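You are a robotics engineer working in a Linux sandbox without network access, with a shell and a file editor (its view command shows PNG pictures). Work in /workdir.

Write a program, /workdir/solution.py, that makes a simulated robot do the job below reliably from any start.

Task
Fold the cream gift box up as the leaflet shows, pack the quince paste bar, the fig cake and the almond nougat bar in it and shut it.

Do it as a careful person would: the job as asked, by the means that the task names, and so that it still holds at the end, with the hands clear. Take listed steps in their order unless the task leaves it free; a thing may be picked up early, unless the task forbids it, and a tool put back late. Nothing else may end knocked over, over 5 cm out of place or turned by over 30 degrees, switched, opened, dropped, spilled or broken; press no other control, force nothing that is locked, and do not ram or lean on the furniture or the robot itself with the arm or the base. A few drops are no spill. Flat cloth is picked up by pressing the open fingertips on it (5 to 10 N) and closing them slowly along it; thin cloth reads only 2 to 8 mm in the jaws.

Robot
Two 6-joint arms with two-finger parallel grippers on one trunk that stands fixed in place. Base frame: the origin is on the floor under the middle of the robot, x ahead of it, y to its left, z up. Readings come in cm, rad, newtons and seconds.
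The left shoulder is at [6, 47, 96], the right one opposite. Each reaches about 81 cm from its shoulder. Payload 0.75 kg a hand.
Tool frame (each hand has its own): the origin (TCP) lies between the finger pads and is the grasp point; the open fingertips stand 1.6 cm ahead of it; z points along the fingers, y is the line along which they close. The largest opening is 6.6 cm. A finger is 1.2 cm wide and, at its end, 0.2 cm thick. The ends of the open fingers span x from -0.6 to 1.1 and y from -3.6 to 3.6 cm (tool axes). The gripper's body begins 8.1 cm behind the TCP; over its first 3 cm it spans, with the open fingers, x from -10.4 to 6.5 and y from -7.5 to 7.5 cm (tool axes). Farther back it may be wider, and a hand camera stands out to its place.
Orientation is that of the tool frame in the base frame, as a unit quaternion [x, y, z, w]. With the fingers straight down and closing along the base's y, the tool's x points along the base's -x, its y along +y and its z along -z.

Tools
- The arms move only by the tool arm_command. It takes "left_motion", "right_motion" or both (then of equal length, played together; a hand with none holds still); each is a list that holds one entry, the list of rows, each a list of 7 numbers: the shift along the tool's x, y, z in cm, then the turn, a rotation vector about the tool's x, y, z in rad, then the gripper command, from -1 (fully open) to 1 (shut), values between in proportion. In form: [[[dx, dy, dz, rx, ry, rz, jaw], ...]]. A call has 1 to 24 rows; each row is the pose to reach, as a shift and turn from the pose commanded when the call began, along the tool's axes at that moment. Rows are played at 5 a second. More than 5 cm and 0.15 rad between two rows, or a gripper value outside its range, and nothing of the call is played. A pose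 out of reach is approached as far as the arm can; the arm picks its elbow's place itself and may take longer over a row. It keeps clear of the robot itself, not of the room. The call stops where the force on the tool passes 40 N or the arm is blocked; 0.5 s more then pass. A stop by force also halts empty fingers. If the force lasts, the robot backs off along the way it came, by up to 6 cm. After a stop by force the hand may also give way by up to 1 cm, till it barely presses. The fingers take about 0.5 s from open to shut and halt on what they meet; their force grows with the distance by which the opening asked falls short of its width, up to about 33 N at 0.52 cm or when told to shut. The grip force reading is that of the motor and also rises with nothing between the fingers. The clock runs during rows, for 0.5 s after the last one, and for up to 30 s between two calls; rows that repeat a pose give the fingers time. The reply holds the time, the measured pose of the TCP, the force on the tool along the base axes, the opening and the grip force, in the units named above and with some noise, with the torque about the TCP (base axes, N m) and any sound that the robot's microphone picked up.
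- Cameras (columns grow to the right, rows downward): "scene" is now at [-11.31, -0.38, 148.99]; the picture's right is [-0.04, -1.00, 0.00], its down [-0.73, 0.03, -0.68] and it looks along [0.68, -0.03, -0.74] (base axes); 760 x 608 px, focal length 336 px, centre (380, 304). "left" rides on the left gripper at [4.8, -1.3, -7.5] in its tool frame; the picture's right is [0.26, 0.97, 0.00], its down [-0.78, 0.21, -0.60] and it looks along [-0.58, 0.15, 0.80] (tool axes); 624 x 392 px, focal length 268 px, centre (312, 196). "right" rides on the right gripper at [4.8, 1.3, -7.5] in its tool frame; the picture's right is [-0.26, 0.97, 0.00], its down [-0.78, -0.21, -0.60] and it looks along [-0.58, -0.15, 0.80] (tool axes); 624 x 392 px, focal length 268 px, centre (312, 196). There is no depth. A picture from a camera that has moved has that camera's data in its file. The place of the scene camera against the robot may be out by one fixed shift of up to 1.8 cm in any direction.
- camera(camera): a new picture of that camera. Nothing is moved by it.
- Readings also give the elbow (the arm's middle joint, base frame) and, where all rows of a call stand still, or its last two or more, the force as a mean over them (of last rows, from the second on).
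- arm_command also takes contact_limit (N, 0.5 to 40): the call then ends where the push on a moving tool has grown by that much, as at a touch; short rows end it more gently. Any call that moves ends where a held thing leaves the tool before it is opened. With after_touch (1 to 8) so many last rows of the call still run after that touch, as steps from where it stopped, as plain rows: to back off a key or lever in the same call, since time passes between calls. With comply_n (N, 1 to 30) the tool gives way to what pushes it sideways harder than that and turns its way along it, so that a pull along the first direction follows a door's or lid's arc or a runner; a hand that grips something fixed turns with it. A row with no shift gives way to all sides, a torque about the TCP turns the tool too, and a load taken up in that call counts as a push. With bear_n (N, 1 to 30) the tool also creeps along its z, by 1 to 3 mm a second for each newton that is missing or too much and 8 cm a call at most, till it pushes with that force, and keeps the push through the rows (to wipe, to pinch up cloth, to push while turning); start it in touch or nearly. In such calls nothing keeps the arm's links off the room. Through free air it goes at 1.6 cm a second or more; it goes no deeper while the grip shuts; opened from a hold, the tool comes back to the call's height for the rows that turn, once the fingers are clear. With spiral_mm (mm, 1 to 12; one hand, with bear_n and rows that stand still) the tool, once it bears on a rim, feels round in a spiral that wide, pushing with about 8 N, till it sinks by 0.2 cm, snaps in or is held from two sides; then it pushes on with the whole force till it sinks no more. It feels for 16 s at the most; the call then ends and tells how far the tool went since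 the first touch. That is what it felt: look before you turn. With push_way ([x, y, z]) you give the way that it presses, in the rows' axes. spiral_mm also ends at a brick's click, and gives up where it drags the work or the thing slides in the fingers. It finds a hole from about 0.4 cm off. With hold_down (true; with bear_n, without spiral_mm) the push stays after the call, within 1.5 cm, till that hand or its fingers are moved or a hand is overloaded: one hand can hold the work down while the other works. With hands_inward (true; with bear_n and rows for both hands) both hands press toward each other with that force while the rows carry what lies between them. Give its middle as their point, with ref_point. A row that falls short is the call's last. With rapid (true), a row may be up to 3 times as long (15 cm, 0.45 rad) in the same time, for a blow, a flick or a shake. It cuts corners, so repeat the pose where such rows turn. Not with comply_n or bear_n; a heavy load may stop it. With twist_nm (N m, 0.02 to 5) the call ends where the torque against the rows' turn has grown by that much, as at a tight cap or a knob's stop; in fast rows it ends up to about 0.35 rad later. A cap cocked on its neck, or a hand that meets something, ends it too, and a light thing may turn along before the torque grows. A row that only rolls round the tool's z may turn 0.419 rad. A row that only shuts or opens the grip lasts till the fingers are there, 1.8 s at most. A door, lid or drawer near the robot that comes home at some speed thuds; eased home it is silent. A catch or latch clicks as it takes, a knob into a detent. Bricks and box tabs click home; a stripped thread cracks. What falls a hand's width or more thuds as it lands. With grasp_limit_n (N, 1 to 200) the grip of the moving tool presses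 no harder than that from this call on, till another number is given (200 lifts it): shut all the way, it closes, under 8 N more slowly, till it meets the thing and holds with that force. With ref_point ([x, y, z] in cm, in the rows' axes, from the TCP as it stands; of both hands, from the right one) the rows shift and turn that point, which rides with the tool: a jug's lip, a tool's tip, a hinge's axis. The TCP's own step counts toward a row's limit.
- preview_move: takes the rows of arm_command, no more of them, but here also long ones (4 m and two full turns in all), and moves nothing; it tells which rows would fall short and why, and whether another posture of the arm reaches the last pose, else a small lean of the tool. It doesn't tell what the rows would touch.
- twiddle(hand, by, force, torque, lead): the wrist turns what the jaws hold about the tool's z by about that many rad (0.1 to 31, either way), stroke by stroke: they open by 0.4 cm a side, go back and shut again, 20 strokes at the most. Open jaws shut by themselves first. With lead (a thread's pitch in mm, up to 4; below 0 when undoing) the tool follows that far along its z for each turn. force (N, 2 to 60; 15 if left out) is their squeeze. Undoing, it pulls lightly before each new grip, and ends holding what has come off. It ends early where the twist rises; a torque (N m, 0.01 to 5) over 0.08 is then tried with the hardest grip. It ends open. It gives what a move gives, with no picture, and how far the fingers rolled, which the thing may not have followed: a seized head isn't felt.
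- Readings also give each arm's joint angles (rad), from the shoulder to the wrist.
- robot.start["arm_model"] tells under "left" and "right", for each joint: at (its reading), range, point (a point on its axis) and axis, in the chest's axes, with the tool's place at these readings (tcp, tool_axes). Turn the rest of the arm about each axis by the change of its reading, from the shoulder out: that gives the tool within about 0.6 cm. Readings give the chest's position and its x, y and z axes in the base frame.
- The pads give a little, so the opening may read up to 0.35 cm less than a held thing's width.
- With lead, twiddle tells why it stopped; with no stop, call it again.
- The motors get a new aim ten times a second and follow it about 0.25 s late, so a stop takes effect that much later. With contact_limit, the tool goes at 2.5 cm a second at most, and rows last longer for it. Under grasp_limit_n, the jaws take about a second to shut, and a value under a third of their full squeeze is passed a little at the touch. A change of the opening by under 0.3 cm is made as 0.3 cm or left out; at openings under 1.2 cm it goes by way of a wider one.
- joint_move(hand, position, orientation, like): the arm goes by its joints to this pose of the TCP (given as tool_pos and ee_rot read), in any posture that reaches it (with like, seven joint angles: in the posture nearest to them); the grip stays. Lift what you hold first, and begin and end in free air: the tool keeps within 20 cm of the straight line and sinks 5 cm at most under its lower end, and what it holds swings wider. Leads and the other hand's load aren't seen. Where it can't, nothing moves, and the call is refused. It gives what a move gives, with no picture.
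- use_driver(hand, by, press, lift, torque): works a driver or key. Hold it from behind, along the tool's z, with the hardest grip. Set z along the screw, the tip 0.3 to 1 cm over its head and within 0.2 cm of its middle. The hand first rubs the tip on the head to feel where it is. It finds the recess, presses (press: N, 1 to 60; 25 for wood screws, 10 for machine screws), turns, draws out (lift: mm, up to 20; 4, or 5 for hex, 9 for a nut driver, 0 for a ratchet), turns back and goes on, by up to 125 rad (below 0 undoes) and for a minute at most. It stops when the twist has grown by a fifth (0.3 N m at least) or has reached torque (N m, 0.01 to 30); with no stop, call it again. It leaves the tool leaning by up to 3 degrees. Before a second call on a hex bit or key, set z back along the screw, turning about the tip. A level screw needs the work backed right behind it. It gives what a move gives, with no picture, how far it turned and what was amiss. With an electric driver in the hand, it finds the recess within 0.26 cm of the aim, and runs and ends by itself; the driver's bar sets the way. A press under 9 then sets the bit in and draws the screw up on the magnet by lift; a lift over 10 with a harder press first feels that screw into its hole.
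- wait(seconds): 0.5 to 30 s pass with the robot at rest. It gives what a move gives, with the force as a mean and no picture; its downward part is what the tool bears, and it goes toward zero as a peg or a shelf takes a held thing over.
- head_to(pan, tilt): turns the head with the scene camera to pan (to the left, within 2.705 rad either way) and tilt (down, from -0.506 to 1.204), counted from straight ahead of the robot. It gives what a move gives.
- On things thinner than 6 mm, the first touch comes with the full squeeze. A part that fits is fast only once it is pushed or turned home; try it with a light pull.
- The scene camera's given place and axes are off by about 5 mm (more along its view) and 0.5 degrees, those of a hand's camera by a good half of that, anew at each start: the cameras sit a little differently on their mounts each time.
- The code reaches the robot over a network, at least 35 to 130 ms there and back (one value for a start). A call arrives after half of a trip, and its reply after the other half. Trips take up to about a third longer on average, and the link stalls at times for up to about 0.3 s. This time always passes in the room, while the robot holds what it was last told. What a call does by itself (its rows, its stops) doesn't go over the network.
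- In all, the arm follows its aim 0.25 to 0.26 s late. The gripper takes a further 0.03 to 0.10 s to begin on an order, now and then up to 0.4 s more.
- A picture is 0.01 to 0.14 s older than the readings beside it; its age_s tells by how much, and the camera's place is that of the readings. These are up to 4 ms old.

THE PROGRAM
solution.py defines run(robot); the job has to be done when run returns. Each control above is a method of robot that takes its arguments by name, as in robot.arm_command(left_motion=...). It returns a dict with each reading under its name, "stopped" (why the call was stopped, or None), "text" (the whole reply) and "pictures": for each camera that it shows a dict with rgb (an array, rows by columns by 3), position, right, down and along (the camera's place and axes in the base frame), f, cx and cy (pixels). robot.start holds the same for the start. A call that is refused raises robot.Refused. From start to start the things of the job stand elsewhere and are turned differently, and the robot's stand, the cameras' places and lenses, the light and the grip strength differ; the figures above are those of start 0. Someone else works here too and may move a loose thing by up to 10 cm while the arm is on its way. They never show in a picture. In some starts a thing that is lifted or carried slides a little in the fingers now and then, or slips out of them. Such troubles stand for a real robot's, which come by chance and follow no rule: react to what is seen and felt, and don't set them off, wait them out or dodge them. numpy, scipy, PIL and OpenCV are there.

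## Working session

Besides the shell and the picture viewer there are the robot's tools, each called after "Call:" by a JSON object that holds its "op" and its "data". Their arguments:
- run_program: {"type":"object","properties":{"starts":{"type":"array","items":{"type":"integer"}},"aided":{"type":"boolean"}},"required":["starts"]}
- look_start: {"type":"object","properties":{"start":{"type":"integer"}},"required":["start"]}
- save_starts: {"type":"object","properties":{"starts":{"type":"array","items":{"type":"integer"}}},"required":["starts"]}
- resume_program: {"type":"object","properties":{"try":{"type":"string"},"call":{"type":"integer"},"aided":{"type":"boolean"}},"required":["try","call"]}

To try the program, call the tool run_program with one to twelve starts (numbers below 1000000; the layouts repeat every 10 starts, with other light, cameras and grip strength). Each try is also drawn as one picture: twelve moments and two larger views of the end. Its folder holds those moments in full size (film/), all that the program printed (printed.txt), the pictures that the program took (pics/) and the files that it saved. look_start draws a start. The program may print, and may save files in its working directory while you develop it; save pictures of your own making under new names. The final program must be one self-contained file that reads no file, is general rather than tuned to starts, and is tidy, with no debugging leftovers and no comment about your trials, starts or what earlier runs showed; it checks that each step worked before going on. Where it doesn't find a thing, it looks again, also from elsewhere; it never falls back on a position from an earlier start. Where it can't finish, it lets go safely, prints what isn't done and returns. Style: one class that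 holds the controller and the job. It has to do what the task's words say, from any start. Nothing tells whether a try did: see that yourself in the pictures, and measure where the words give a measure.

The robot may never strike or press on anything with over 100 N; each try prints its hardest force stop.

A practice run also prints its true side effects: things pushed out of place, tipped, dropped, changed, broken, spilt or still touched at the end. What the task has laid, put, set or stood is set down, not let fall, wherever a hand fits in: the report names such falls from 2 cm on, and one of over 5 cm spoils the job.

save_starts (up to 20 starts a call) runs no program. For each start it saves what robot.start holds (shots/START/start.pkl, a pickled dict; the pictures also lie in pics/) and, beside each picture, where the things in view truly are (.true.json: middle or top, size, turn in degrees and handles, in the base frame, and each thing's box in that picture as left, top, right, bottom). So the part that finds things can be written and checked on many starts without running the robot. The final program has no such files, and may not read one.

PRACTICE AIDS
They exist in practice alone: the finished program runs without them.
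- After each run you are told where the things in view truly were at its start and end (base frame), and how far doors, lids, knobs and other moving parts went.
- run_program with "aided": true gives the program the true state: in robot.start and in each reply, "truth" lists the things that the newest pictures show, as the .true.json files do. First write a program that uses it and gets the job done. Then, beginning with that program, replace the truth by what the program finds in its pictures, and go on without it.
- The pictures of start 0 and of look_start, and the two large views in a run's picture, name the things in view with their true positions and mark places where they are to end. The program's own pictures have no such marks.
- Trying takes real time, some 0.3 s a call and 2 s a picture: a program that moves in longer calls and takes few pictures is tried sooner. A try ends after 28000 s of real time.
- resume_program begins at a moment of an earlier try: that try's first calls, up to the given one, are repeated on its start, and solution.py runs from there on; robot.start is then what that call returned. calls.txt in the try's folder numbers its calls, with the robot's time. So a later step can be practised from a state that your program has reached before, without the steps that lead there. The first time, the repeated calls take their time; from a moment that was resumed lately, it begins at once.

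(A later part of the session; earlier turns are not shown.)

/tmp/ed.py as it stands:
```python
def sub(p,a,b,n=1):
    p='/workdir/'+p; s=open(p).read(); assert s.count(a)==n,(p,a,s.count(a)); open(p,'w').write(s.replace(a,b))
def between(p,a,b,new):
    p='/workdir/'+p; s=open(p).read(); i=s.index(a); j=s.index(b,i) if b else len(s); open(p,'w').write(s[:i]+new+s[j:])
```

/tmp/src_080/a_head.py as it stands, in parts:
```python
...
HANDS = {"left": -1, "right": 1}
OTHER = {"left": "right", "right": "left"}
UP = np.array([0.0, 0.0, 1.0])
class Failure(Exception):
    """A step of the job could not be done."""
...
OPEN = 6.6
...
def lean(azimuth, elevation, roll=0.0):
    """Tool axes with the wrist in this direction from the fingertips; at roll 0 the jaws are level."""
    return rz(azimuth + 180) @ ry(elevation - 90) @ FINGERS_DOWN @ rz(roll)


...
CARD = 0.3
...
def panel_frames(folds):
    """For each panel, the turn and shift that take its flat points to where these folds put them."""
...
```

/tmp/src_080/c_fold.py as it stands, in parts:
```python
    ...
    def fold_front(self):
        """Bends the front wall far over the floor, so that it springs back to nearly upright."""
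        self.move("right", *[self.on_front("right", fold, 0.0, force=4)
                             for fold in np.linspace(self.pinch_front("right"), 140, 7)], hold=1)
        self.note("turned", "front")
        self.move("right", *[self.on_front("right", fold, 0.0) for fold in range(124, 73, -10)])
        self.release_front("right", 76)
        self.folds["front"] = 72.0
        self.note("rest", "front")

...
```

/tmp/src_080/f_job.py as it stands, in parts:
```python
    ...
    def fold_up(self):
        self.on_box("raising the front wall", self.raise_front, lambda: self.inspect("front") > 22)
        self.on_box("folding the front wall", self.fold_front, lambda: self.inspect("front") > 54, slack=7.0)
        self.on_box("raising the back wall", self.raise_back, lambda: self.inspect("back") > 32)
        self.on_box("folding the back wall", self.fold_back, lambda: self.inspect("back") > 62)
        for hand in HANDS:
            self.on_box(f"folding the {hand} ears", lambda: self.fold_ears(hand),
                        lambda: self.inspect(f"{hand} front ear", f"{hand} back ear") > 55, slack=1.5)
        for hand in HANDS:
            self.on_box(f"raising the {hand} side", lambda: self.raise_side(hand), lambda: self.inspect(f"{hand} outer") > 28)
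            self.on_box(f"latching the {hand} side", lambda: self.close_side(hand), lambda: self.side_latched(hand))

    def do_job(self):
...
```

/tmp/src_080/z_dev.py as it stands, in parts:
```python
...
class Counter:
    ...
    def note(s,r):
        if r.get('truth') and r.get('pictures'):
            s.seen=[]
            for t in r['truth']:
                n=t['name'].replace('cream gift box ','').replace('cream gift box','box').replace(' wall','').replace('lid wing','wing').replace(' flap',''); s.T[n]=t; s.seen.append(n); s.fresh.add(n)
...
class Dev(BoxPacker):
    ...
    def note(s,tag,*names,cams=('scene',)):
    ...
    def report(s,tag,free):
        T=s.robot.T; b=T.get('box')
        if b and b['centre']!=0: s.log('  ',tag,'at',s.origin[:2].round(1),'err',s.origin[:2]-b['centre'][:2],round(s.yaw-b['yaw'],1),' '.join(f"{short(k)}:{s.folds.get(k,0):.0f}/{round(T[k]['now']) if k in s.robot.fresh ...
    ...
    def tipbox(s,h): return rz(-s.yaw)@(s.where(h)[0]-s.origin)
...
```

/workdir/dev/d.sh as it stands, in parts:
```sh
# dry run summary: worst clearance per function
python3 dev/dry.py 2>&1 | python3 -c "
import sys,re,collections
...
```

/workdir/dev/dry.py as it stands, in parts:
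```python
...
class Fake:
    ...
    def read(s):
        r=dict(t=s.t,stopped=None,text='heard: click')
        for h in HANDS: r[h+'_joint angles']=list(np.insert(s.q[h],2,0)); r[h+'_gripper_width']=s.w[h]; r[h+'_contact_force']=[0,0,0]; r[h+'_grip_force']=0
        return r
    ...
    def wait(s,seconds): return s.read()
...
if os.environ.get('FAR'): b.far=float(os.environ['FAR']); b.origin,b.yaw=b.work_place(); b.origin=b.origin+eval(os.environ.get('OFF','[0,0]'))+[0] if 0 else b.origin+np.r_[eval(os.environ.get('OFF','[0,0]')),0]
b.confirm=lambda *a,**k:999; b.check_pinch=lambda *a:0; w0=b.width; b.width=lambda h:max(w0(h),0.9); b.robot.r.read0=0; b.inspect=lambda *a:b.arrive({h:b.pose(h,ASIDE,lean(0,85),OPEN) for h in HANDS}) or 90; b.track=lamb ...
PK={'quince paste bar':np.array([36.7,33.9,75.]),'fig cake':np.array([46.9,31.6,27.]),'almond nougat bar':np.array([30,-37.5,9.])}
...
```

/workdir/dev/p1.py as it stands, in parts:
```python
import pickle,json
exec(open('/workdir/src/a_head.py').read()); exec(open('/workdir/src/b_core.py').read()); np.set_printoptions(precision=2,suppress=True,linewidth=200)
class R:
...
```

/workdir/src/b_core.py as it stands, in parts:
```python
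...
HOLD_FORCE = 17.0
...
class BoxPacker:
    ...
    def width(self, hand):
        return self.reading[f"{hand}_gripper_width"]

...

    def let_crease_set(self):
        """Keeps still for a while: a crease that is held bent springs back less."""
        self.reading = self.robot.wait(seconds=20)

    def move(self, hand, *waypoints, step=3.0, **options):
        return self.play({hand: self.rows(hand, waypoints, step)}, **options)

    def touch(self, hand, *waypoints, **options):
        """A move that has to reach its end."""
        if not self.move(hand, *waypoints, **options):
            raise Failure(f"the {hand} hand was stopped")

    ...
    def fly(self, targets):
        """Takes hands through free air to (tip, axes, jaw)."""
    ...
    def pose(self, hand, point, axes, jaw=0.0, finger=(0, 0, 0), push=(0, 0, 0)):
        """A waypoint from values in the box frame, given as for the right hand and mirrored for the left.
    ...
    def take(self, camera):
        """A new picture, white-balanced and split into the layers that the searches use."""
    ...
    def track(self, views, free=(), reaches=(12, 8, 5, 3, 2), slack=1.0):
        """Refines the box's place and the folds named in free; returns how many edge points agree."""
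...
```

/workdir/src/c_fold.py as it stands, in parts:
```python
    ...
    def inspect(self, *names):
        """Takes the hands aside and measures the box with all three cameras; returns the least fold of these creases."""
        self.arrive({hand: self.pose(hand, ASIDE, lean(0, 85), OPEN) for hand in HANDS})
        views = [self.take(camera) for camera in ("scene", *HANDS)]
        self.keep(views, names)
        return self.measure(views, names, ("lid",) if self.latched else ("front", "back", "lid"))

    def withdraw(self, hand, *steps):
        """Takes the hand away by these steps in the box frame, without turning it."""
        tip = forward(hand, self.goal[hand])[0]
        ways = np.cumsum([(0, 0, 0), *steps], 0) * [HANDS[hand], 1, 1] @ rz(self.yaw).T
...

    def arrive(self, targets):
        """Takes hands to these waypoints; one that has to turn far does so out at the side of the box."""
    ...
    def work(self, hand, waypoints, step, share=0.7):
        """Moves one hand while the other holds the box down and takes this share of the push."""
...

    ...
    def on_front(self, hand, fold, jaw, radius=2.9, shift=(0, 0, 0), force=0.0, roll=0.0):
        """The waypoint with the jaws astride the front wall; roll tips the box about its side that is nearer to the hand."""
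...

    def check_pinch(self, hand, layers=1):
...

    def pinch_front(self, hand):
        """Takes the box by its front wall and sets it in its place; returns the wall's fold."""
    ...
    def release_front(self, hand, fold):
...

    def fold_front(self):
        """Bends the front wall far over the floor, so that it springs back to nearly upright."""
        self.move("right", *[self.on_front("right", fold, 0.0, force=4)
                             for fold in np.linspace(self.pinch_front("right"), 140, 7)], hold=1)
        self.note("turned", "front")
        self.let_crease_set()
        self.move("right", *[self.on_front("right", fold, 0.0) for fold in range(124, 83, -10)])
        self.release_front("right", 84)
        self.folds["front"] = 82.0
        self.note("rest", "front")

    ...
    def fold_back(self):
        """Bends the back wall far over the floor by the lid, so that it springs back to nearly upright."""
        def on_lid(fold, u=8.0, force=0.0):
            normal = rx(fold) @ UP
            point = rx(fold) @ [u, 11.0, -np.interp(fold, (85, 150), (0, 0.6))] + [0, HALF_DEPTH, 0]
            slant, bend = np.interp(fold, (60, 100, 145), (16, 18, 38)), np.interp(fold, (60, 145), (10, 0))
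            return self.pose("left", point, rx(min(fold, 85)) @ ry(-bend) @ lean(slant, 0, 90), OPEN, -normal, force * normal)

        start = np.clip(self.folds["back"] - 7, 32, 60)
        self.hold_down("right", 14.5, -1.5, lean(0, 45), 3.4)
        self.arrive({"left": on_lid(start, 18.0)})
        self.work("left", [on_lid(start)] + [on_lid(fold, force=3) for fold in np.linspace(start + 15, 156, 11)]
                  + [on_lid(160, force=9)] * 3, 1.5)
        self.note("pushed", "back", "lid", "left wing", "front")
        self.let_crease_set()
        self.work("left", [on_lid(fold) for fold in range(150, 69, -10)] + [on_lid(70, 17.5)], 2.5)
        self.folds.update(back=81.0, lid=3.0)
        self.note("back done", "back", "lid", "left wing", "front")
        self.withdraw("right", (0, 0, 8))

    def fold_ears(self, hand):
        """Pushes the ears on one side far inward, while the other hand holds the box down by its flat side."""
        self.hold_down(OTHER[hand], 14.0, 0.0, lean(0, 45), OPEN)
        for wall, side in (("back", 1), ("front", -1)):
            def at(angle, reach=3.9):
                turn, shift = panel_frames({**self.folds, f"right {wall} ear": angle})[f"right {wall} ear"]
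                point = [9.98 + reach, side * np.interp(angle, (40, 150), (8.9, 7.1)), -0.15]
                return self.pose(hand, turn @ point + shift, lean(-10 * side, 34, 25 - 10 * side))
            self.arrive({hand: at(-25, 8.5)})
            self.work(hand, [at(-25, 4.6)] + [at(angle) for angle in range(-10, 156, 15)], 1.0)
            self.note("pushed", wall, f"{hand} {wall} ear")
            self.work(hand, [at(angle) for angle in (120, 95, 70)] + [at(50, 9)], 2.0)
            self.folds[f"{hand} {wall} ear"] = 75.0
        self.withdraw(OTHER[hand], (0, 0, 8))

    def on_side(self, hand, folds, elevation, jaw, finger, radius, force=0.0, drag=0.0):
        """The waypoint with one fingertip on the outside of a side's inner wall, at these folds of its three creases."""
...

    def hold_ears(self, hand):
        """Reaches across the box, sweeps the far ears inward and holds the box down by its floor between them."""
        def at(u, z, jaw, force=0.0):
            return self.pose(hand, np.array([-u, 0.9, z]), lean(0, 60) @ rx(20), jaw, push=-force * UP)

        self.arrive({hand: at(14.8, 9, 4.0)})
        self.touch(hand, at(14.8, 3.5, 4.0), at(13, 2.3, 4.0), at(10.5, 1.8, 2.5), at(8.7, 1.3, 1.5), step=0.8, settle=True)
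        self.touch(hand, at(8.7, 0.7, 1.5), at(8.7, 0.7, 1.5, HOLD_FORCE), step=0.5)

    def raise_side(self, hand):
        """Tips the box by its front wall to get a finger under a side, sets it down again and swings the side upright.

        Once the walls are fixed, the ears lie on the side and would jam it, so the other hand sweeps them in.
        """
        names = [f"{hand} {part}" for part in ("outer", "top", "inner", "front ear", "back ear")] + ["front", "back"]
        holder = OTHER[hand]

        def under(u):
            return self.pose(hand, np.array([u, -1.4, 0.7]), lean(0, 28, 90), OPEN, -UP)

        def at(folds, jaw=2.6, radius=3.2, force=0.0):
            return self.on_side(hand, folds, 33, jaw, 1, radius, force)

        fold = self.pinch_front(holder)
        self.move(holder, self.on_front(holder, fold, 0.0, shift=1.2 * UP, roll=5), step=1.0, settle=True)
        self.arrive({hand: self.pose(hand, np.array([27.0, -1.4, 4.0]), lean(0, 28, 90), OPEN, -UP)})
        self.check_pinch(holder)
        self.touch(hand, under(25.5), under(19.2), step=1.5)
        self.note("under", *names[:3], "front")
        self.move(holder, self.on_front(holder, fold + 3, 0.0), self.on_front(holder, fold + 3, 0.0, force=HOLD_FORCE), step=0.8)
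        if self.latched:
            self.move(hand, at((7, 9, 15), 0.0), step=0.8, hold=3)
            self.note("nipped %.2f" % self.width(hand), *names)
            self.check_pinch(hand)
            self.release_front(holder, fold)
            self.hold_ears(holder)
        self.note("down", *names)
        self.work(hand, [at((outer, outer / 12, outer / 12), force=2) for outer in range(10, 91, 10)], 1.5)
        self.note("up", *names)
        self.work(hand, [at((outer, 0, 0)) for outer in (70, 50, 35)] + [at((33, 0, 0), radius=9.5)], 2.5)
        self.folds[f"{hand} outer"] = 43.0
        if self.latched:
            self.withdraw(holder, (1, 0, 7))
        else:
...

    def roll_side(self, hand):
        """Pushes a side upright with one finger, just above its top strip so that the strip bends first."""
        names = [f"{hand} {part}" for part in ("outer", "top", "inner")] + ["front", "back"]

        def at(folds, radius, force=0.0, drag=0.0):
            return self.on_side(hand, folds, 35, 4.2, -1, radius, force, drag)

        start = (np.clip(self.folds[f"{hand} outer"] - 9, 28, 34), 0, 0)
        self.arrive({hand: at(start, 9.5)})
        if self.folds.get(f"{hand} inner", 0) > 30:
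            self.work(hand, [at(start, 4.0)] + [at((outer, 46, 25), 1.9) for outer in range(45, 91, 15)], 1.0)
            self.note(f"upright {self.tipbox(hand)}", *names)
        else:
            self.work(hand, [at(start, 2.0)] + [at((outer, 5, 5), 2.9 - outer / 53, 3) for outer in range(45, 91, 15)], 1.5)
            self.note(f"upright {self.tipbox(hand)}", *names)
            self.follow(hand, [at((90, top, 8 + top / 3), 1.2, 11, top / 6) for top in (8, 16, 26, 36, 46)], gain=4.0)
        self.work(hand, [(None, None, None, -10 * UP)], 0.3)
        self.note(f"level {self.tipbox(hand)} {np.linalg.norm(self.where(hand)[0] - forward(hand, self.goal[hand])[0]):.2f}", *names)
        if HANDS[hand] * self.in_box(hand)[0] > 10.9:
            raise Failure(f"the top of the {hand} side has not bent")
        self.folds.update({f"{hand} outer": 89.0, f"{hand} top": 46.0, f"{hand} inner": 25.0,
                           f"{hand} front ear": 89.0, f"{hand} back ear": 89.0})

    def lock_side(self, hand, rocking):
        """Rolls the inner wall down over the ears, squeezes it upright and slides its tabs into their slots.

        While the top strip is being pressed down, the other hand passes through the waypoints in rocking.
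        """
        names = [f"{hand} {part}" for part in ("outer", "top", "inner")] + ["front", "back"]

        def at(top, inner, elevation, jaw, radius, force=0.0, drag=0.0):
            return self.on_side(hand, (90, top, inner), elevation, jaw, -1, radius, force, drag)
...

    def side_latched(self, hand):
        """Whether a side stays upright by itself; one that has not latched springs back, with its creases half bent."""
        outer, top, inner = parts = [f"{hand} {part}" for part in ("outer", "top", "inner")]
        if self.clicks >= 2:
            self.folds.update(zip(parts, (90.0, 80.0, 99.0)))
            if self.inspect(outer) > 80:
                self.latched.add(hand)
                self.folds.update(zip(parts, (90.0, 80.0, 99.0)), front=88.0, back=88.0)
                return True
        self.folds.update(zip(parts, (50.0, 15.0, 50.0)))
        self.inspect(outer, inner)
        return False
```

View /workdir/v/b.png

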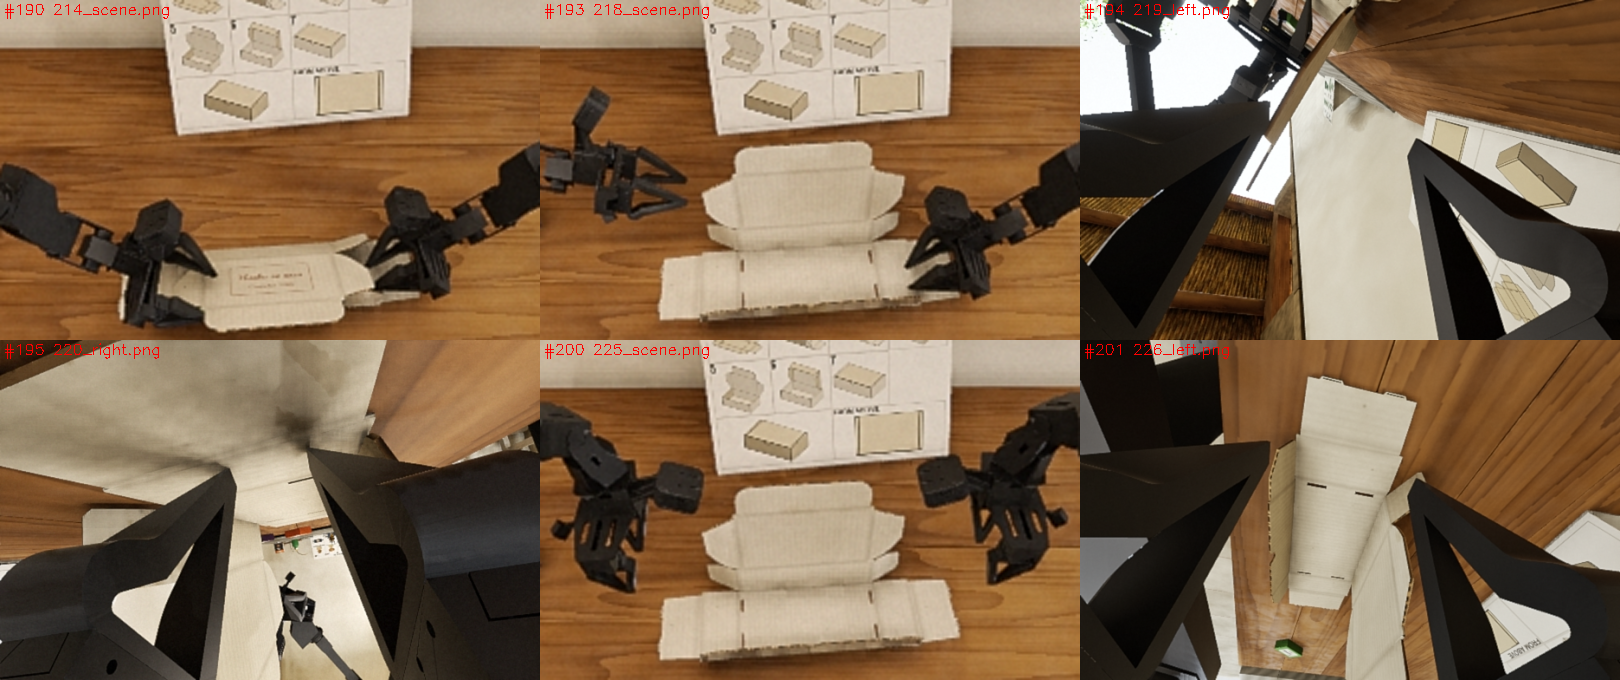

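```bash
cd /workdir && cp -r src /tmp/src_081 && cat > /tmp/e1.py <<'EOF'
exec(open('/tmp/ed.py').read())
P='src/c_fold.py'
sub('src/b_core.py','''    def let_crease_set(self):
        """Keeps still for a while: a crease that is held bent springs back less."""
        self.reading = self.robot.wait(seconds=20)

''','')
sub(P,'''        self.let_crease_set()
        self.move("right", *[self.on_front("right", fold, 0.0) for fold in range(124, 83, -10)])
        self.release_front("right", 84)
        self.folds["front"] = 82.0''','''        self.move("right", *[self.on_front("right", fold, 0.0) for fold in range(124, 73, -10)])
        self.release_front("right", 76)
        self.folds["front"] = 72.0''')
sub(P,'''        self.let_crease_set()
''','''        self.reading = self.robot.wait(seconds=25)
''')
sub(P,'''"""Bends the back wall far over the floor by the lid, so that it springs back to nearly upright."""''',
 '''"""Bends the back wall far over the floor by the lid and holds it until the crease has set, so that it springs back upright.

        The floor bends its ears backward meanwhile.
        """''')
sub(P,'''self.folds.update(back=81.0, lid=3.0)''','''self.folds.update({"back": 85.0, "lid": 3.0, "left back ear": -32.0, "right back ear": -32.0})''')
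between(P,'        for wall, side in (("back", 1), ("front", -1)):','            self.note("pushed", wall','''        for wall, side, start in (("back", 1, -55), ("front", -1, -25)):
            def at(angle, reach=3.9):
                turn, shift = panel_frames({**self.folds, f"right {wall} ear": angle})[f"right {wall} ear"]
                point = [9.98 + reach, side * np.interp(angle, (40, 150), (8.9, 7.1)), -0.15]
                return self.pose(hand, turn @ point + shift, lean(side * np.interp(angle, (-55, -10), (8, -10)), 34, 25 - 10 * side))
            self.arrive({hand: at(start, 8.0)})
            self.work(hand, [at(start, 4.6)] + [at(angle) for angle in range(start + 15, 156, 15)], 1.0)
''')
between(P,'    def hold_ears(self, hand):','    def roll_side','''    def raise_side(self, hand):
        """Tips the box by its front wall to get a finger under a side, sets it down again and swings the side upright."""
        names = [f"{hand} {part}" for part in ("outer", "top", "inner", "front ear", "back ear")] + ["front", "back"]
        holder = OTHER[hand]

        def under(u, z=0.7):
            return self.pose(hand, np.array([u, -1.4, z]), lean(0, 28, 90), OPEN, -UP)

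        def at(folds, radius=3.2, force=0.0):
            return self.on_side(hand, folds, 33, 2.6, 1, radius, force)

        fold = self.pinch_front(holder)
        self.move(holder, self.on_front(holder, fold, 0.0, shift=1.2 * UP, roll=5), step=1.0, settle=True)
        self.arrive({hand: under(27.0, 4.0)})
        self.check_pinch(holder)
        self.touch(hand, under(25.5), under(19.2), step=1.5)
        self.note("under", *names[:3], "front")
        self.move(holder, *[self.on_front(holder, fold + 3, 0.0, force=force) for force in (0, HOLD_FORCE)], step=0.8)
        self.note("down", *names)
        self.work(hand, [at((outer, outer / 12, outer / 12), force=2) for outer in range(10, 91, 10)], 1.5)
        self.note("up", *names)
        self.work(hand, [at((outer, 0, 0)) for outer in (70, 50, 35)] + [at((33, 0, 0), 9.5)], 2.5)
        self.folds[f"{hand} outer"] = 43.0
        self.release_front(holder, fold)
        self.withdraw(hand, (0, 0, 6))

''')
between(P,'    def lock_side(self, hand, rocking):','    def side_latched','''    def lock_side(self, hand):
        """Rolls the inner wall down over the ears, squeezes it upright and slides its tabs into their slots."""
        names = [f"{hand} {part}" for part in ("outer", "top", "inner")] + ["front", "back"]

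        def at(top, inner, elevation, jaw, radius, force=0.0, drag=0.0):
            return self.on_side(hand, (90, top, inner), elevation, jaw, -1, radius, force, drag)

        if not self.move(hand, at(66, 28, 31, 4.2, 1.0, 14, 4), at(98, 22, 29, 4.2, 1.0, 20, 16), step=0.3, hold=1):
            self.move(hand, at(98, 22, 29, 4.2, 1.0, 14, 10), step=0.3)
        self.note(f"top {self.tipbox(hand)}", *names)
        self.move(hand, at(85, 30, 40, 4.5, 1.0, 10, 6), at(85, 35, 88, 4.5, 1.3, 8, 6), step=0.5)
        self.note(f"turned {self.tipbox(hand)}", *names)
        self.move(hand, at(98, 36, 90, 4.5, 1.6, 7, 6), at(98, 44, 93, 4.5, 2.8, 4, 4),
                  at(98, 53, 97, 4.2, 4.1, 2, 3), at(98, 58, 97, 3.8, 4.1, 2), step=0.3)
        self.note("astride", *names)
        self.move(hand, at(84, 80, 97, 2.8, 4.1, 0, -2), at(68, 103, 97, 2.0, 4.1, 0, -2), step=0.3)
        self.move(hand, (*at(64, 116, 97, 1.45, 4.1)[:2], 0.0, np.zeros(3)), hold=4)
        self.note("squeezed %.2f" % self.width(hand), *names)
        if not 2 * CARD < self.width(hand) < 5 * CARD:
            raise Failure(f"the {hand} side has not rolled over its ears")
        tip, axes, _, _ = at(70, 110, 92, 1.0, 3.0)
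        for grip in (8, 12, 16, 16):
            self.move(hand, (tip, axes, None, np.zeros(3)), hold=3, step=0.2, grasp_limit_n=3)
            self.move(hand, (tip,), hold=3, grasp_limit_n=grip)
            self.note("gripped %.2f %s" % (self.width(hand), self.tipbox(hand)), *names)
            self.move(hand, (tip - 0.3 * UP, None, None, -1.7 * grip * UP), hold=2, step=0.2)
            self.note("slid %.2f %s" % (self.width(hand), self.tipbox(hand)), *names)
            if self.clicks >= 2:
                break
        self.move(hand, (tip, None, 3.0, np.zeros(3)), hold=2, grasp_limit_n=200)
        self.move(hand, (tip + 5 * UP, None, 4.0), (tip + 8 * UP, None, OPEN), step=2.0)
        self.note("released", *names)

    def press_side(self, hand):
        """Lays the fingers across the top of a rolled side and presses it home."""
        names = [f"{hand} {part}" for part in ("outer", "top", "inner")] + ["front", "back"]

        def at(above, force=0.0):
            return self.pose(hand, np.array([8.6, 0.0, 5.5 + above]), lean(0, 30), 4.0, push=-force * UP)

        self.fly({hand: at(5.0)})
        self.move(hand, at(1.2), step=1.5, settle=True)
        self.move(hand, at(0), at(0, 22), step=0.4, hold=2)
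        self.note(f"pressed {self.tipbox(hand)}", *names)
        self.withdraw(hand, (0, 0, 5))
        self.note("off", *names)

    def close_side(self, hand):
        """Rolls a side over the ears and latches it, while the other hand holds the box down by its upright front wall."""
        holder, self.clicks = OTHER[hand], 0
        self.pinch_front(holder)
        self.move(holder, *[self.on_front(holder, 91, 0.0, force=force) for force in (0, HOLD_FORCE)], step=0.5)
        self.folds["front"] = 90.0
        self.note("held", "front", "back")
        self.track([self.take("scene"), self.take(hand)], [f"{hand} outer"], reaches=(6, 4, 3, 2), slack=0.4)
        self.report("tracked", [f"{hand} outer"])
        self.roll_side(hand)
        self.lock_side(hand)
        if self.clicks >= 2:
            self.press_side(hand)
        self.release_front(holder, 89)

''')
sub('src/f_job.py','''lambda: self.inspect(f"{hand} outer") > 28)
''','''lambda: self.inspect(f"{hand} outer") > 28)
        for hand in HANDS:
''')
sub('dev/dry.py',"b.track=lambda *a,**k:999;","b.track=lambda *a,**k:999; b.report=lambda *a:0;")
EOF
python3 /tmp/e1.py; cat dev/side.py; ls runs/076_start19/*.pkl | grep state; python3 dev/mk.py dev/side.py 076_start19 raising_back_wall && FAR=62.5 ONLY='JOINT|d405|rail|cam|platform|body' sh dev/d.sh
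```

```text
def script(b):
    b.done+=['raising the back wall']
    b.fold_up(); b.note('END','right outer')
runs/076_start19/state_cleared.pkl
runs/076_start19/state_folding_back_wall.pkl
runs/076_start19/state_folding_front_wall.pkl
runs/076_start19/state_folding_left_ears.pkl
runs/076_start19/state_folding_right_ears.pkl
runs/076_start19/state_latching_left_side_failed+++.pkl
runs/076_start19/state_latching_left_side_failed++.pkl
runs/076_start19/state_latching_left_side_failed+.pkl
runs/076_start19/state_latching_left_side_failed.pkl
runs/076_start19/state_laying_out_work.pkl
runs/076_start19/state_raising_back_wall.pkl
runs/076_start19/state_raising_front_wall.pkl
runs/076_start19/state_raising_left_side.pkl
runs/076_start19/state_surveyed.pkl
076_start19 call 173
dry ok, calls 281 time 306
fold_ears L.d405|left wing:-1.9 L.rail|left wing:0.3 R.d405|right wing:-1.0 R.rail|right wing:0.4 R.cam|right front ear:0.6
raise_side JOINT|right:pitch0.25,tw0.27,roll0.85,sh0.48 JOINT|left:pitch0.25,tw0.27,roll0.85,sh0.48
close_side/lock_side L.rail|R.d405:1.3 R.d405|tuck:0.7 L.d405|R.rail:1.3 R.d405|lid:0.7 R.d405|right wing:0.7
```

```bash
cd /workdir && FAR=62.5 ONLY='JOINT|d405|rail|cam|platform|body|leaflet' python3 dev/dry.py | grep -E "fold_ears|press_side|lock_side" | cut -c1-220; cat dev/hand.py
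```

```text
#205 <lambda>/fold_ears 32 L.d405|left wing:-1.9@31 L.rail|left wing:0.3@31
#209 <lambda>/fold_ears 7 L.d405|left wing:0.1@1
#212 <lambda>/fold_ears 28 L.d405|left wing:-0.3@21
#216 <lambda>/fold_ears 7 L.d405|left wing:-0.2@1
#230 <lambda>/fold_ears 32 R.d405|right wing:-1.0@31 R.rail|right wing:0.4@31
#234 <lambda>/fold_ears 7 R.d405|right wing:0.3@1
#237 <lambda>/fold_ears 28 R.d405|right wing:0.4@21 R.cam|right front ear:0.6@27
#241 <lambda>/fold_ears 7 R.d405|right wing:0.4@1
#341 close_side/lock_side 12 L.rail|R.d405:1.6@3
#360 close_side/lock_side 5 L.rail|R.d405:1.3@1
#410 close_side/lock_side 12 R.d405|tuck:0.7@11
#414 close_side/lock_side 12 R.d405|tuck:0.7@1 L.d405|R.rail:1.6@3 R.d405|lid:0.7@7 R.d405|right wing:0.8@11
#418 close_side/lock_side 2 R.d405|lid:0.7@1 R.d405|right wing:0.8@1
#419 close_side/lock_side 1 R.d405|lid:0.7@0 R.d405|right wing:0.7@0
#423 close_side/lock_side 6 R.d405|right wing:0.7@1 R.d405|lid:0.7@1 R.d405|tuck:0.7@5
#424 close_side/lock_side 1 R.d405|lid:0.7@0 R.d405|tuck:0.7@0
#428 close_side/lock_side 3 R.d405|lid:0.7@1
#432 close_side/lock_side 3 R.d405|lid:0.7@1 R.d405|tuck:0.7@2
#433 close_side/lock_side 5 R.d405|tuck:0.7@1 L.d405|R.rail:1.3@1
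# shape of a hand in its tool frame (convex parts), clearances and drawings; needs a_head names in globals
import numpy as np, itertools, functools
from scipy.spatial import ConvexHull
def boxpts(x,y,z): return np.array(list(itertools.product(x,y,z)),float)
@functools.lru_cache(None)
def parts(jaw,side=1):
    out={}
    for s in (-1,1):
        out['f%s'%('+' if s>0 else '-')]=np.concatenate([boxpts((-0.16,0.88),(s*jaw/2,s*(jaw/2+0.2)),(1.6,)),boxpts((-2.0,2.3),(s*jaw/2,s*(jaw/2+2.2)),(-4.6,)),boxpts((-1.8,2.0),(s*jaw/2,s*(jaw/2+2.8)),(-8.1,))])
    out['rail']=boxpts((-2.8,2.5),(-7.5,7.5),(-8.1,-10.5))
    out['cam']=np.concatenate([boxpts((4.0,6.5),(side*0.2,side*2.4),(-7.2,-9)),boxpts((2,),(0,side*1.5),(-9,-10.5))])
    out['d405']=np.concatenate([boxpts((-10.4,-6),(-2.3,2.3),(-9.5,-14)),boxpts((-2.5,),(-2,2),(-9.5,-12))])
    out['body']=boxpts((-2.8,2.5),(-3.5,3.5),(-10.5,-22))
    res={}
    for n,P in out.items():
        H=ConvexHull(P); E=set()
        for s in H.simplices: E|={tuple(sorted(p)) for p in itertools.combinations(s,2)}
        S=np.concatenate([np.linspace(P[a],P[b],max(2,int(np.linalg.norm(P[a]-P[b])/0.8))) for a,b in E])
        res[n]=(P,np.unique(H.equations.round(6),axis=0),S)
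    return res
def panel_grid(outline):
    lo,hi=outline.min(0),outline.max(0); g=np.array([(u,v,0.15) for u in np.arange(lo[0],hi[0],0.5) for v in np.arange(lo[1],hi[1],0.5)])
    c=np.float32(outline[:,:2]); g=g[[cv2.pointPolygonTest(c,(float(p[0]),float(p[1])),False)>0 for p in g]]
    return np.concatenate([g.reshape(-1,3),outline]+[np.linspace(a,b,int(np.linalg.norm(a-b)/0.3)+2) for a,b in zip(outline,np.roll(outline,1,0))])
GRID={n:panel_grid(p[3]) for n,p in PANELS.items()}
def sdist(eq,pts): return (pts@eq[:,:3].T+eq[:,3]).max(1).min()
def clearances(hands,origin,yaw,folds,far=66):
    out={}; fr=panel_frames(folds); W={n:origin+(g@fr[n][0].T+fr[n][1])@rz(yaw).T for n,g in GRID.items()}
    world={}
    for h,(tip,R,jaw) in hands.items():
        ps=parts(round(float(jaw),1),HANDS[h]); loc={n:(w-tip)@R+TIP for n,w in W.items()}
        for n,(P,eq,S) in ps.items():
            S=tip+(S-TIP)@R.T; world[h,n]=S; k=h[0].upper()+'.'+n
            out[k,'table']=S[:,2].min()-origin[2]
            out[k,'platform']=np.maximum(S[:,0]-19.5,S[:,2]-83).min(); out[k,'leaflet']=(far+0.25*(S[:,2]-origin[2])-S[:,0]).min()
            for m,l in loc.items(): out[k,m]=sdist(eq,l)-0.15
    if len(hands)==2:
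        for a,b_ in (('left','right'),('right','left')):
            tip,R,jaw=hands[a]
            for n,(P,eq,S) in parts(round(float(jaw),1),HANDS[a]).items():
                for m in parts(6.6):
                    key=('L.'+n,'R.'+m) if a=='left' else ('L.'+m,'R.'+n)
                    out[key]=min(out.get(key,99),sdist(eq,(world[b_,m]-tip)@R+TIP))
    return out
def tight(c,limit=0.8): return {k:round(float(v),1) for k,v in sorted(c.items(),key=lambda x:x[1]) if v<(limit if k[1][:2]!='R.' else limit+1)}
def draw(hands,origin,yaw,folds,label='',S=7):
    ims=[]; fr=panel_frames(folds)
    for ax,c in (((0,1),(0,4)),((0,2),(0,15)),((1,2),(2,15))):
        im=np.full((40*S,56*S if ax[0]==0 else 44*S,3),255,np.uint8); px=lambda P:np.int32(np.c_[(P[:,ax[0]]-c[0])*S+im.shape[1]/2,-(P[:,ax[1]]-c[1])*S+im.shape[0]/2])
        for n,p in PANELS.items(): cv2.polylines(im,[px(p[3]@fr[n][0].T+fr[n][1])],True,(0,140,0),1,cv2.LINE_AA)
        for h,(tip,R,jaw) in hands.items():
            for n,(P,_,_) in parts(round(float(jaw),1),HANDS[h]).items(): cv2.polylines(im,[cv2.convexHull(px((tip+(P-TIP)@R.T-origin)@rz(yaw)))],True,(200,0,0) if h=='left' else (0,0,220),1,cv2.LINE_AA)
        cv2.rectangle(im,(0,0),(im.shape[1]-1,im.shape[0]-1),(0,0,0)); ims.append(im)
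    cv2.putText(ims[0],label,(4,14),0,0.5,(0,0,0)); return np.hstack(ims)
```

```bash
cd /workdir && cp src/c_fold.py /tmp/c.bak && for v in "-10 25" "-14 20" "-18 15" "-14 26" "-20 20"; do set -- $v; cp /tmp/c.bak src/c_fold.py; python3 - <<EOF
exec(open('/tmp/ed.py').read())
sub('src/c_fold.py','lean(side * np.interp(angle, (-55, -10), (8, -10)), 34, 25 - 10 * side)','lean(np.interp(angle, (-55, -10, 150), (8, -10, $1)) if side > 0 else 10, 34, $2 if side > 0 else 35)')
EOF
python3 dev/mk.py dev/side.py 076_start19 raising_back_wall >/dev/null; echo "== $v"; FAR=62.5 ONLY='JOINT|d405|rail|cam|platform|body|leaflet' python3 dev/dry.py | grep -E "fold_ears" | cut -c1-160; done; cp /tmp/c.bak src/c_fold.py
```

```text
== -10 25
#205 <lambda>/fold_ears 32 L.d405|left wing:-1.7@31 L.rail|left wing:0.3@31
#209 <lambda>/fold_ears 7 L.d405|left wing:0.1@1
#212 <lambda>/fold_ears 28 L.d405|left wing:-0.3@21
#216 <lambda>/fold_ears 7 L.d405|left wing:-0.2@1
#230 <lambda>/fold_ears 32 R.d405|right wing:-1.9@31 R.rail|right wing:0.7@31
#234 <lambda>/fold_ears 7 R.d405|right wing:0.1@1
#237 <lambda>/fold_ears 28 R.d405|right wing:0.4@21 R.cam|right front ear:0.6@27
#241 <lambda>/fold_ears 7 R.d405|right wing:0.4@1
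== -14 20
#205 <lambda>/fold_ears 32 L.d405|left wing:-1.8@31 L.rail|left wing:0.5@31
#209 <lambda>/fold_ears 7 L.d405|left wing:0.2@1
#212 <lambda>/fold_ears 28 L.d405|left wing:-0.3@21
#216 <lambda>/fold_ears 7 L.d405|left wing:-0.2@1
#230 <lambda>/fold_ears 32 R.d405|right wing:-1.2@31 R.rail|right wing:0.8@31
#234 <lambda>/fold_ears 7 R.d405|right wing:0.4@1
#237 <lambda>/fold_ears 28 R.d405|right wing:0.4@21 R.cam|right front ear:0.6@27
#241 <lambda>/fold_ears 7 R.d405|right wing:0.4@1
== -18 15
#205 <lambda>/fold_ears 32 L.d405|left wing:-1.2@31 L.rail|left wing:0.6@31
#209 <lambda>/fold_ears 7 L.d405|left wing:0.4@1
#212 <lambda>/fold_ears 28 L.d405|left wing:-0.3@21
#216 <lambda>/fold_ears 7 L.d405|left wing:-0.2@1
#230 <lambda>/fold_ears 32 R.d405|right wing:-0.5@31
#237 <lambda>/fold_ears 28 R.d405|right wing:0.4@21 R.cam|right front ear:0.6@27
#241 <lambda>/fold_ears 7 R.d405|right wing:0.4@1
== -14 26
#205 <lambda>/fold_ears 32 L.d405|left wing:-1.8@31 L.rail|left wing:0.6@31
#209 <lambda>/fold_ears 7 L.d405|left wing:0.2@1
#212 <lambda>/fold_ears 28 L.d405|left wing:-0.3@21
#216 <lambda>/fold_ears 7 L.d405|left wing:-0.2@1
#230 <lambda>/fold_ears 32 R.d405|right wing:-1.6@31
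#234 <lambda>/fold_ears 7 R.d405|right wing:0.4@1
#237 <lambda>/fold_ears 28 R.d405|right wing:0.4@21 R.cam|right front ear:0.6@27
#241 <lambda>/fold_ears 7 R.d405|right wing:0.4@1
== -20 20
#205 <lambda>/fold_ears 32 L.d405|left wing:-1.5@31
#209 <lambda>/fold_ears 7 L.d405|left wing:0.5@1
#212 <lambda>/fold_ears 28 L.d405|left wing:-0.3@21
#216 <lambda>/fold_ears 7 L.d405|left wing:-0.2@1
#230 <lambda>/fold_ears 32 R.d405|right wing:-0.7@31 R.cam|right front ear:0.6@27
#234 <lambda>/fold_ears 7 R.d405|right wing:0.8@1 R.cam|right front ear:0.8@1
#237 <lambda>/fold_ears 28 R.d405|right wing:0.4@21 R.cam|right front ear:0.6@27
#241 <lambda>/fold_ears 7 R.d405|right wing:0.4@1
```

```bash
cd /workdir && for v in "-18 4" "-14 0" "-10 0" "-14 -8"; do set -- $v; cp /tmp/c.bak src/c_fold.py; python3 - <<EOF
exec(open('/tmp/ed.py').read())
sub('src/c_fold.py','lean(side * np.interp(angle, (-55, -10), (8, -10)), 34, 25 - 10 * side)','lean(np.interp(angle, (-55, -10, 150), (8, -10, $1)) if side > 0 else 10, 34, $2 if side > 0 else 35)')
EOF
python3 dev/mk.py dev/side.py 076_start19 raising_back_wall >/dev/null; echo "== $v"; FAR=62.5 ONLY='JOINT|d405|rail|cam|platform|body|leaflet' python3 dev/dry.py | grep -E "fold_ears" | cut -c1-160; done; cp /tmp/c.bak src/c_fold.py
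```

```text
== -18 4
#205 <lambda>/fold_ears 32 L.d405|left wing:0.2@31 L.rail|left front ear:0.8@29 L.rail|left wing:0.4@31
#212 <lambda>/fold_ears 28 L.d405|left wing:-0.3@21
#216 <lambda>/fold_ears 7 L.d405|left wing:-0.2@1
#230 <lambda>/fold_ears 32 R.rail|right front ear:0.5@31 R.rail|right wing:0.6@31 R.d405|right wing:0.6@31
#237 <lambda>/fold_ears 28 R.d405|right wing:0.4@21 R.cam|right front ear:0.6@27
#241 <lambda>/fold_ears 7 R.d405|right wing:0.4@1
== -14 0
#205 <lambda>/fold_ears 32 L.rail|left wing:0.1@31 L.d405|left wing:0.3@31
#212 <lambda>/fold_ears 28 L.d405|left wing:-0.3@21
#216 <lambda>/fold_ears 7 L.d405|left wing:-0.2@1
#230 <lambda>/fold_ears 32 R.rail|right front ear:0.6@31 R.rail|right wing:0.1@31
#237 <lambda>/fold_ears 28 R.d405|right wing:0.4@21 R.cam|right front ear:0.6@27
#241 <lambda>/fold_ears 7 R.d405|right wing:0.4@1
== -10 0
#205 <lambda>/fold_ears 32 L.rail|left wing:-0.0@31 L.d405|left wing:-0.1@31
#212 <lambda>/fold_ears 28 L.d405|left wing:-0.3@21
#216 <lambda>/fold_ears 7 L.d405|left wing:-0.2@1
#230 <lambda>/fold_ears 32 R.rail|right wing:-0.0@31 R.d405|right wing:0.7@31
#237 <lambda>/fold_ears 28 R.d405|right wing:0.4@21 R.cam|right front ear:0.6@27
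#241 <lambda>/fold_ears 7 R.d405|right wing:0.4@1
== -14 -8
#205 <lambda>/fold_ears 32 L.rail|left wing:-0.2@31 L.rail|left front ear:0.7@29 L.cam|left inner:0.7@31 L.cam|left top:0.8@31
#209 <lambda>/fold_ears 7 JOINT|left:pitch0.66,tw2.10,roll2.92,sh0.70@0
#212 <lambda>/fold_ears 28 L.d405|left wing:-0.3@21
#216 <lambda>/fold_ears 7 L.d405|left wing:-0.2@1
#230 <lambda>/fold_ears 32 R.rail|right wing:-0.1@31 R.rail|right front ear:0.3@29 R.cam|right inner:0.7@31 R.cam|right top:0.8@31
#234 <lambda>/fold_ears 7 JOINT|right:pitch0.66,tw2.10,roll2.92,sh0.70@0
#237 <lambda>/fold_ears 28 R.d405|right wing:0.4@21 R.cam|right front ear:0.6@27
#241 <lambda>/fold_ears 7 R.d405|right wing:0.4@1
```

```bash
cd /workdir && python3 - <<EOF
exec(open('/tmp/ed.py').read())
sub('src/c_fold.py','for wall, side, start in (("back", 1, -55), ("front", -1, -25)):','for wall, side, start, slants, roll in (("back", 1, -55, (8, -10, -18), 5), ("front", -1, -25, (10, 10, 10), 35)):')
sub('src/c_fold.py','lean(side * np.interp(angle, (-55, -10), (8, -10)), 34, 25 - 10 * side)','lean(np.interp(angle, (-55, -10, 150), slants), 34, roll)')
EOF
python3 dev/mk.py dev/side.py 076_start19 raising_back_wall; for o in "[1.5,1.5]" "[-1.5,-1.5]"; do OFF=$o FAR=62.5 ONLY='JOINT|platform|body|leaflet' sh dev/d.sh; done
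```

```text
076_start19 call 173
dry ok, calls 291 time 317
raise_side JOINT|right:pitch0.25,tw0.27,roll0.85,sh0.48 JOINT|left:pitch0.25,tw0.27,roll0.85,sh0.48
dry ok, calls 291 time 317
pinch_front/touch JOINT|right:pitch0.26,tw0.03,roll0.61,sh0.49
raise_side JOINT|right:pitch0.25,tw0.27,roll0.85,sh0.48 JOINT|left:pitch0.25,tw0.27,roll0.85,sh0.48
```

Call:
{"op": "resume_program", "data": {"try": "076_start19", "call": 173, "aided": true}}

```text
start 19: the program ran to its end; ended at 617 s after 245 calls; force stops 0; side effects: none; picture: runs/082_start19/film.png
truly, at the start (base frame, cm): cream gift box middle [32.5, 8.6, 74.1], turned -163.0 degrees; quince paste bar middle [30.5, 33.7, 75.0], turned -9.0 degrees; cream gift box inside top [32.6, 8.2, 74.3], turned -163.0 degrees; fig cake middle [51.5, 35.0, 75.0], turned -149.0 degrees; almond nougat bar middle [42.2, -29.0, 75.0], turned 20.0 degrees; cream gift box right back ear middle [23.0, -3.0, 74.1], turned to 0.0 degrees (shut 90.0, open 0.0); cream gift box back wall middle [35.0, 0.6, 74.1], turned to -0.0 degrees (shut 90.0, open 0.0); cream gift box right lid wing middle [26.9, -10.7, 74.1], turned to 0.0 degrees (shut 90.0, open 0.0); cream gift box lid middle [37.5, -7.3, 74.1], turned to -0.0 degrees (shut 90.0, open 0.0); cream gift box right outer wall middle [20.1, 4.7, 74.1], turned to -0.0 degrees (shut 90.0, open 0.0); cream gift box tuck flap middle [39.8, -14.8, 74.1], turned to -0.0 degrees (shut 90.0, open 0.0); cream gift box left front ear middle [41.9, 20.3, 74.1], turned to -0.0 degrees (shut 90.0, open 0.0); cream gift box left lid wing middle [48.1, -4.1, 74.1], turned to 0.0 degrees (shut 90.0, open 0.0); cream gift box left back ear middle [46.9,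 4.5, 74.1], turned to 0.0 degrees (shut 90.0, open 0.0); cream gift box front wall middle [30.0, 16.6, 74.1], turned to 0.0 degrees (shut 90.0, open 0.0); cream gift box left outer wall middle [44.9, 12.5, 74.1], turned to -0.0 degrees (shut 90.0, open 0.0)
truly, at the end (base frame, cm): cream gift box middle [37.3, -0.6, 74.2], turned -90.0 degrees; quince paste bar middle [34.5, 45.8, 75.0], turned 49.0 degrees; cream gift box inside top [37.7, -0.6, 74.3], turned -90.0 degrees; fig cake middle [51.3, 45.4, 75.0], turned -130.0 degrees; almond nougat bar middle [41.2, -46.1, 75.0], turned -50.0 degrees; cream gift box right lid wing middle [43.1, -11.7, 85.2], turned to -0.7 degrees (shut 90.0, open 0.0); cream gift box left lid wing middle [42.7, 10.5, 85.2], turned to 14.1 degrees (shut 90.0, open 0.0); cream gift box right wall top middle [37.2, -10.6, 79.4], turned to 95.0 degrees (shut 90.0, open 0.0); cream gift box left wall top middle [37.4, 9.4, 79.4], turned to 92.7 degrees (shut 90.0, open 0.0); cream gift box right outer wall middle [37.2, -10.9, 76.8], turned to 89.5 degrees (shut 90.0, open 0.0); cream gift box right front ear middle [34.0, -10.6, 76.6], turned to 89.5 degrees (shut 90.0, open 0.0); cream gift box left outer wall middle [37.4, 9.8, 76.8], turned to 89.5 degrees (shut 90.0, open 0.0); cream gift box left front ear middle [34.2, 9.5, 76.6], turned to 89.5 degrees (shut 90.0, open 0.0); cream gift box right inner wall middle [37.2, -10.3, 76.8], turned to 85.5 degrees (shut 90.0, open 0.0); cream gift box left inner wall middle [37.4, 9.1, 76.8], turned to 86.5 degrees (shut 90.0, open 0.0); cream gift box right back ear middle [40.5, -10.6, 76.7], turned to 89.5 degrees (shut 90.0, open 0.0)
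truly, parts that move: cream gift box right back ear turns from 90 (shut) to 0 (open) degrees: 0 at the start, -62 to 155.7 on the way, 89.5 at the end; cream gift box back wall turns from 90 (shut) to 0 (open) degrees: -0 at the start, -0 to 89.4 on the way, 89.4 at the end; cream gift box right lid wing turns from 90 (shut) to 0 (open) degrees: 0 at the start, -0.7 to 0.2 on the way, -0.7 at the end; cream gift box lid turns from 90 (shut) to 0 (open) degrees: -0 at the start, -0 to 14.4 on the way, 0.4 at the end; cream gift box right outer wall turns from 90 (shut) to 0 (open) degrees: -0 at the start, -0.1 to 90.5 on the way, 89.5 at the end; cream gift box tuck flap turns from 90 (shut) to 0 (open) degrees: -0 at the start, -0.1 to -0 on the way, 0 at the end; cream gift box left front ear turns from 90 (shut) to 0 (open) degrees: -0 at the start, -2.7 to 152.6 on the way, 89.5 at the end; cream gift box left lid wing turns from 90 (shut) to 0 (open) degrees: 0 at the start, 0 to 38.6 on the way, 14.1 at the end
```

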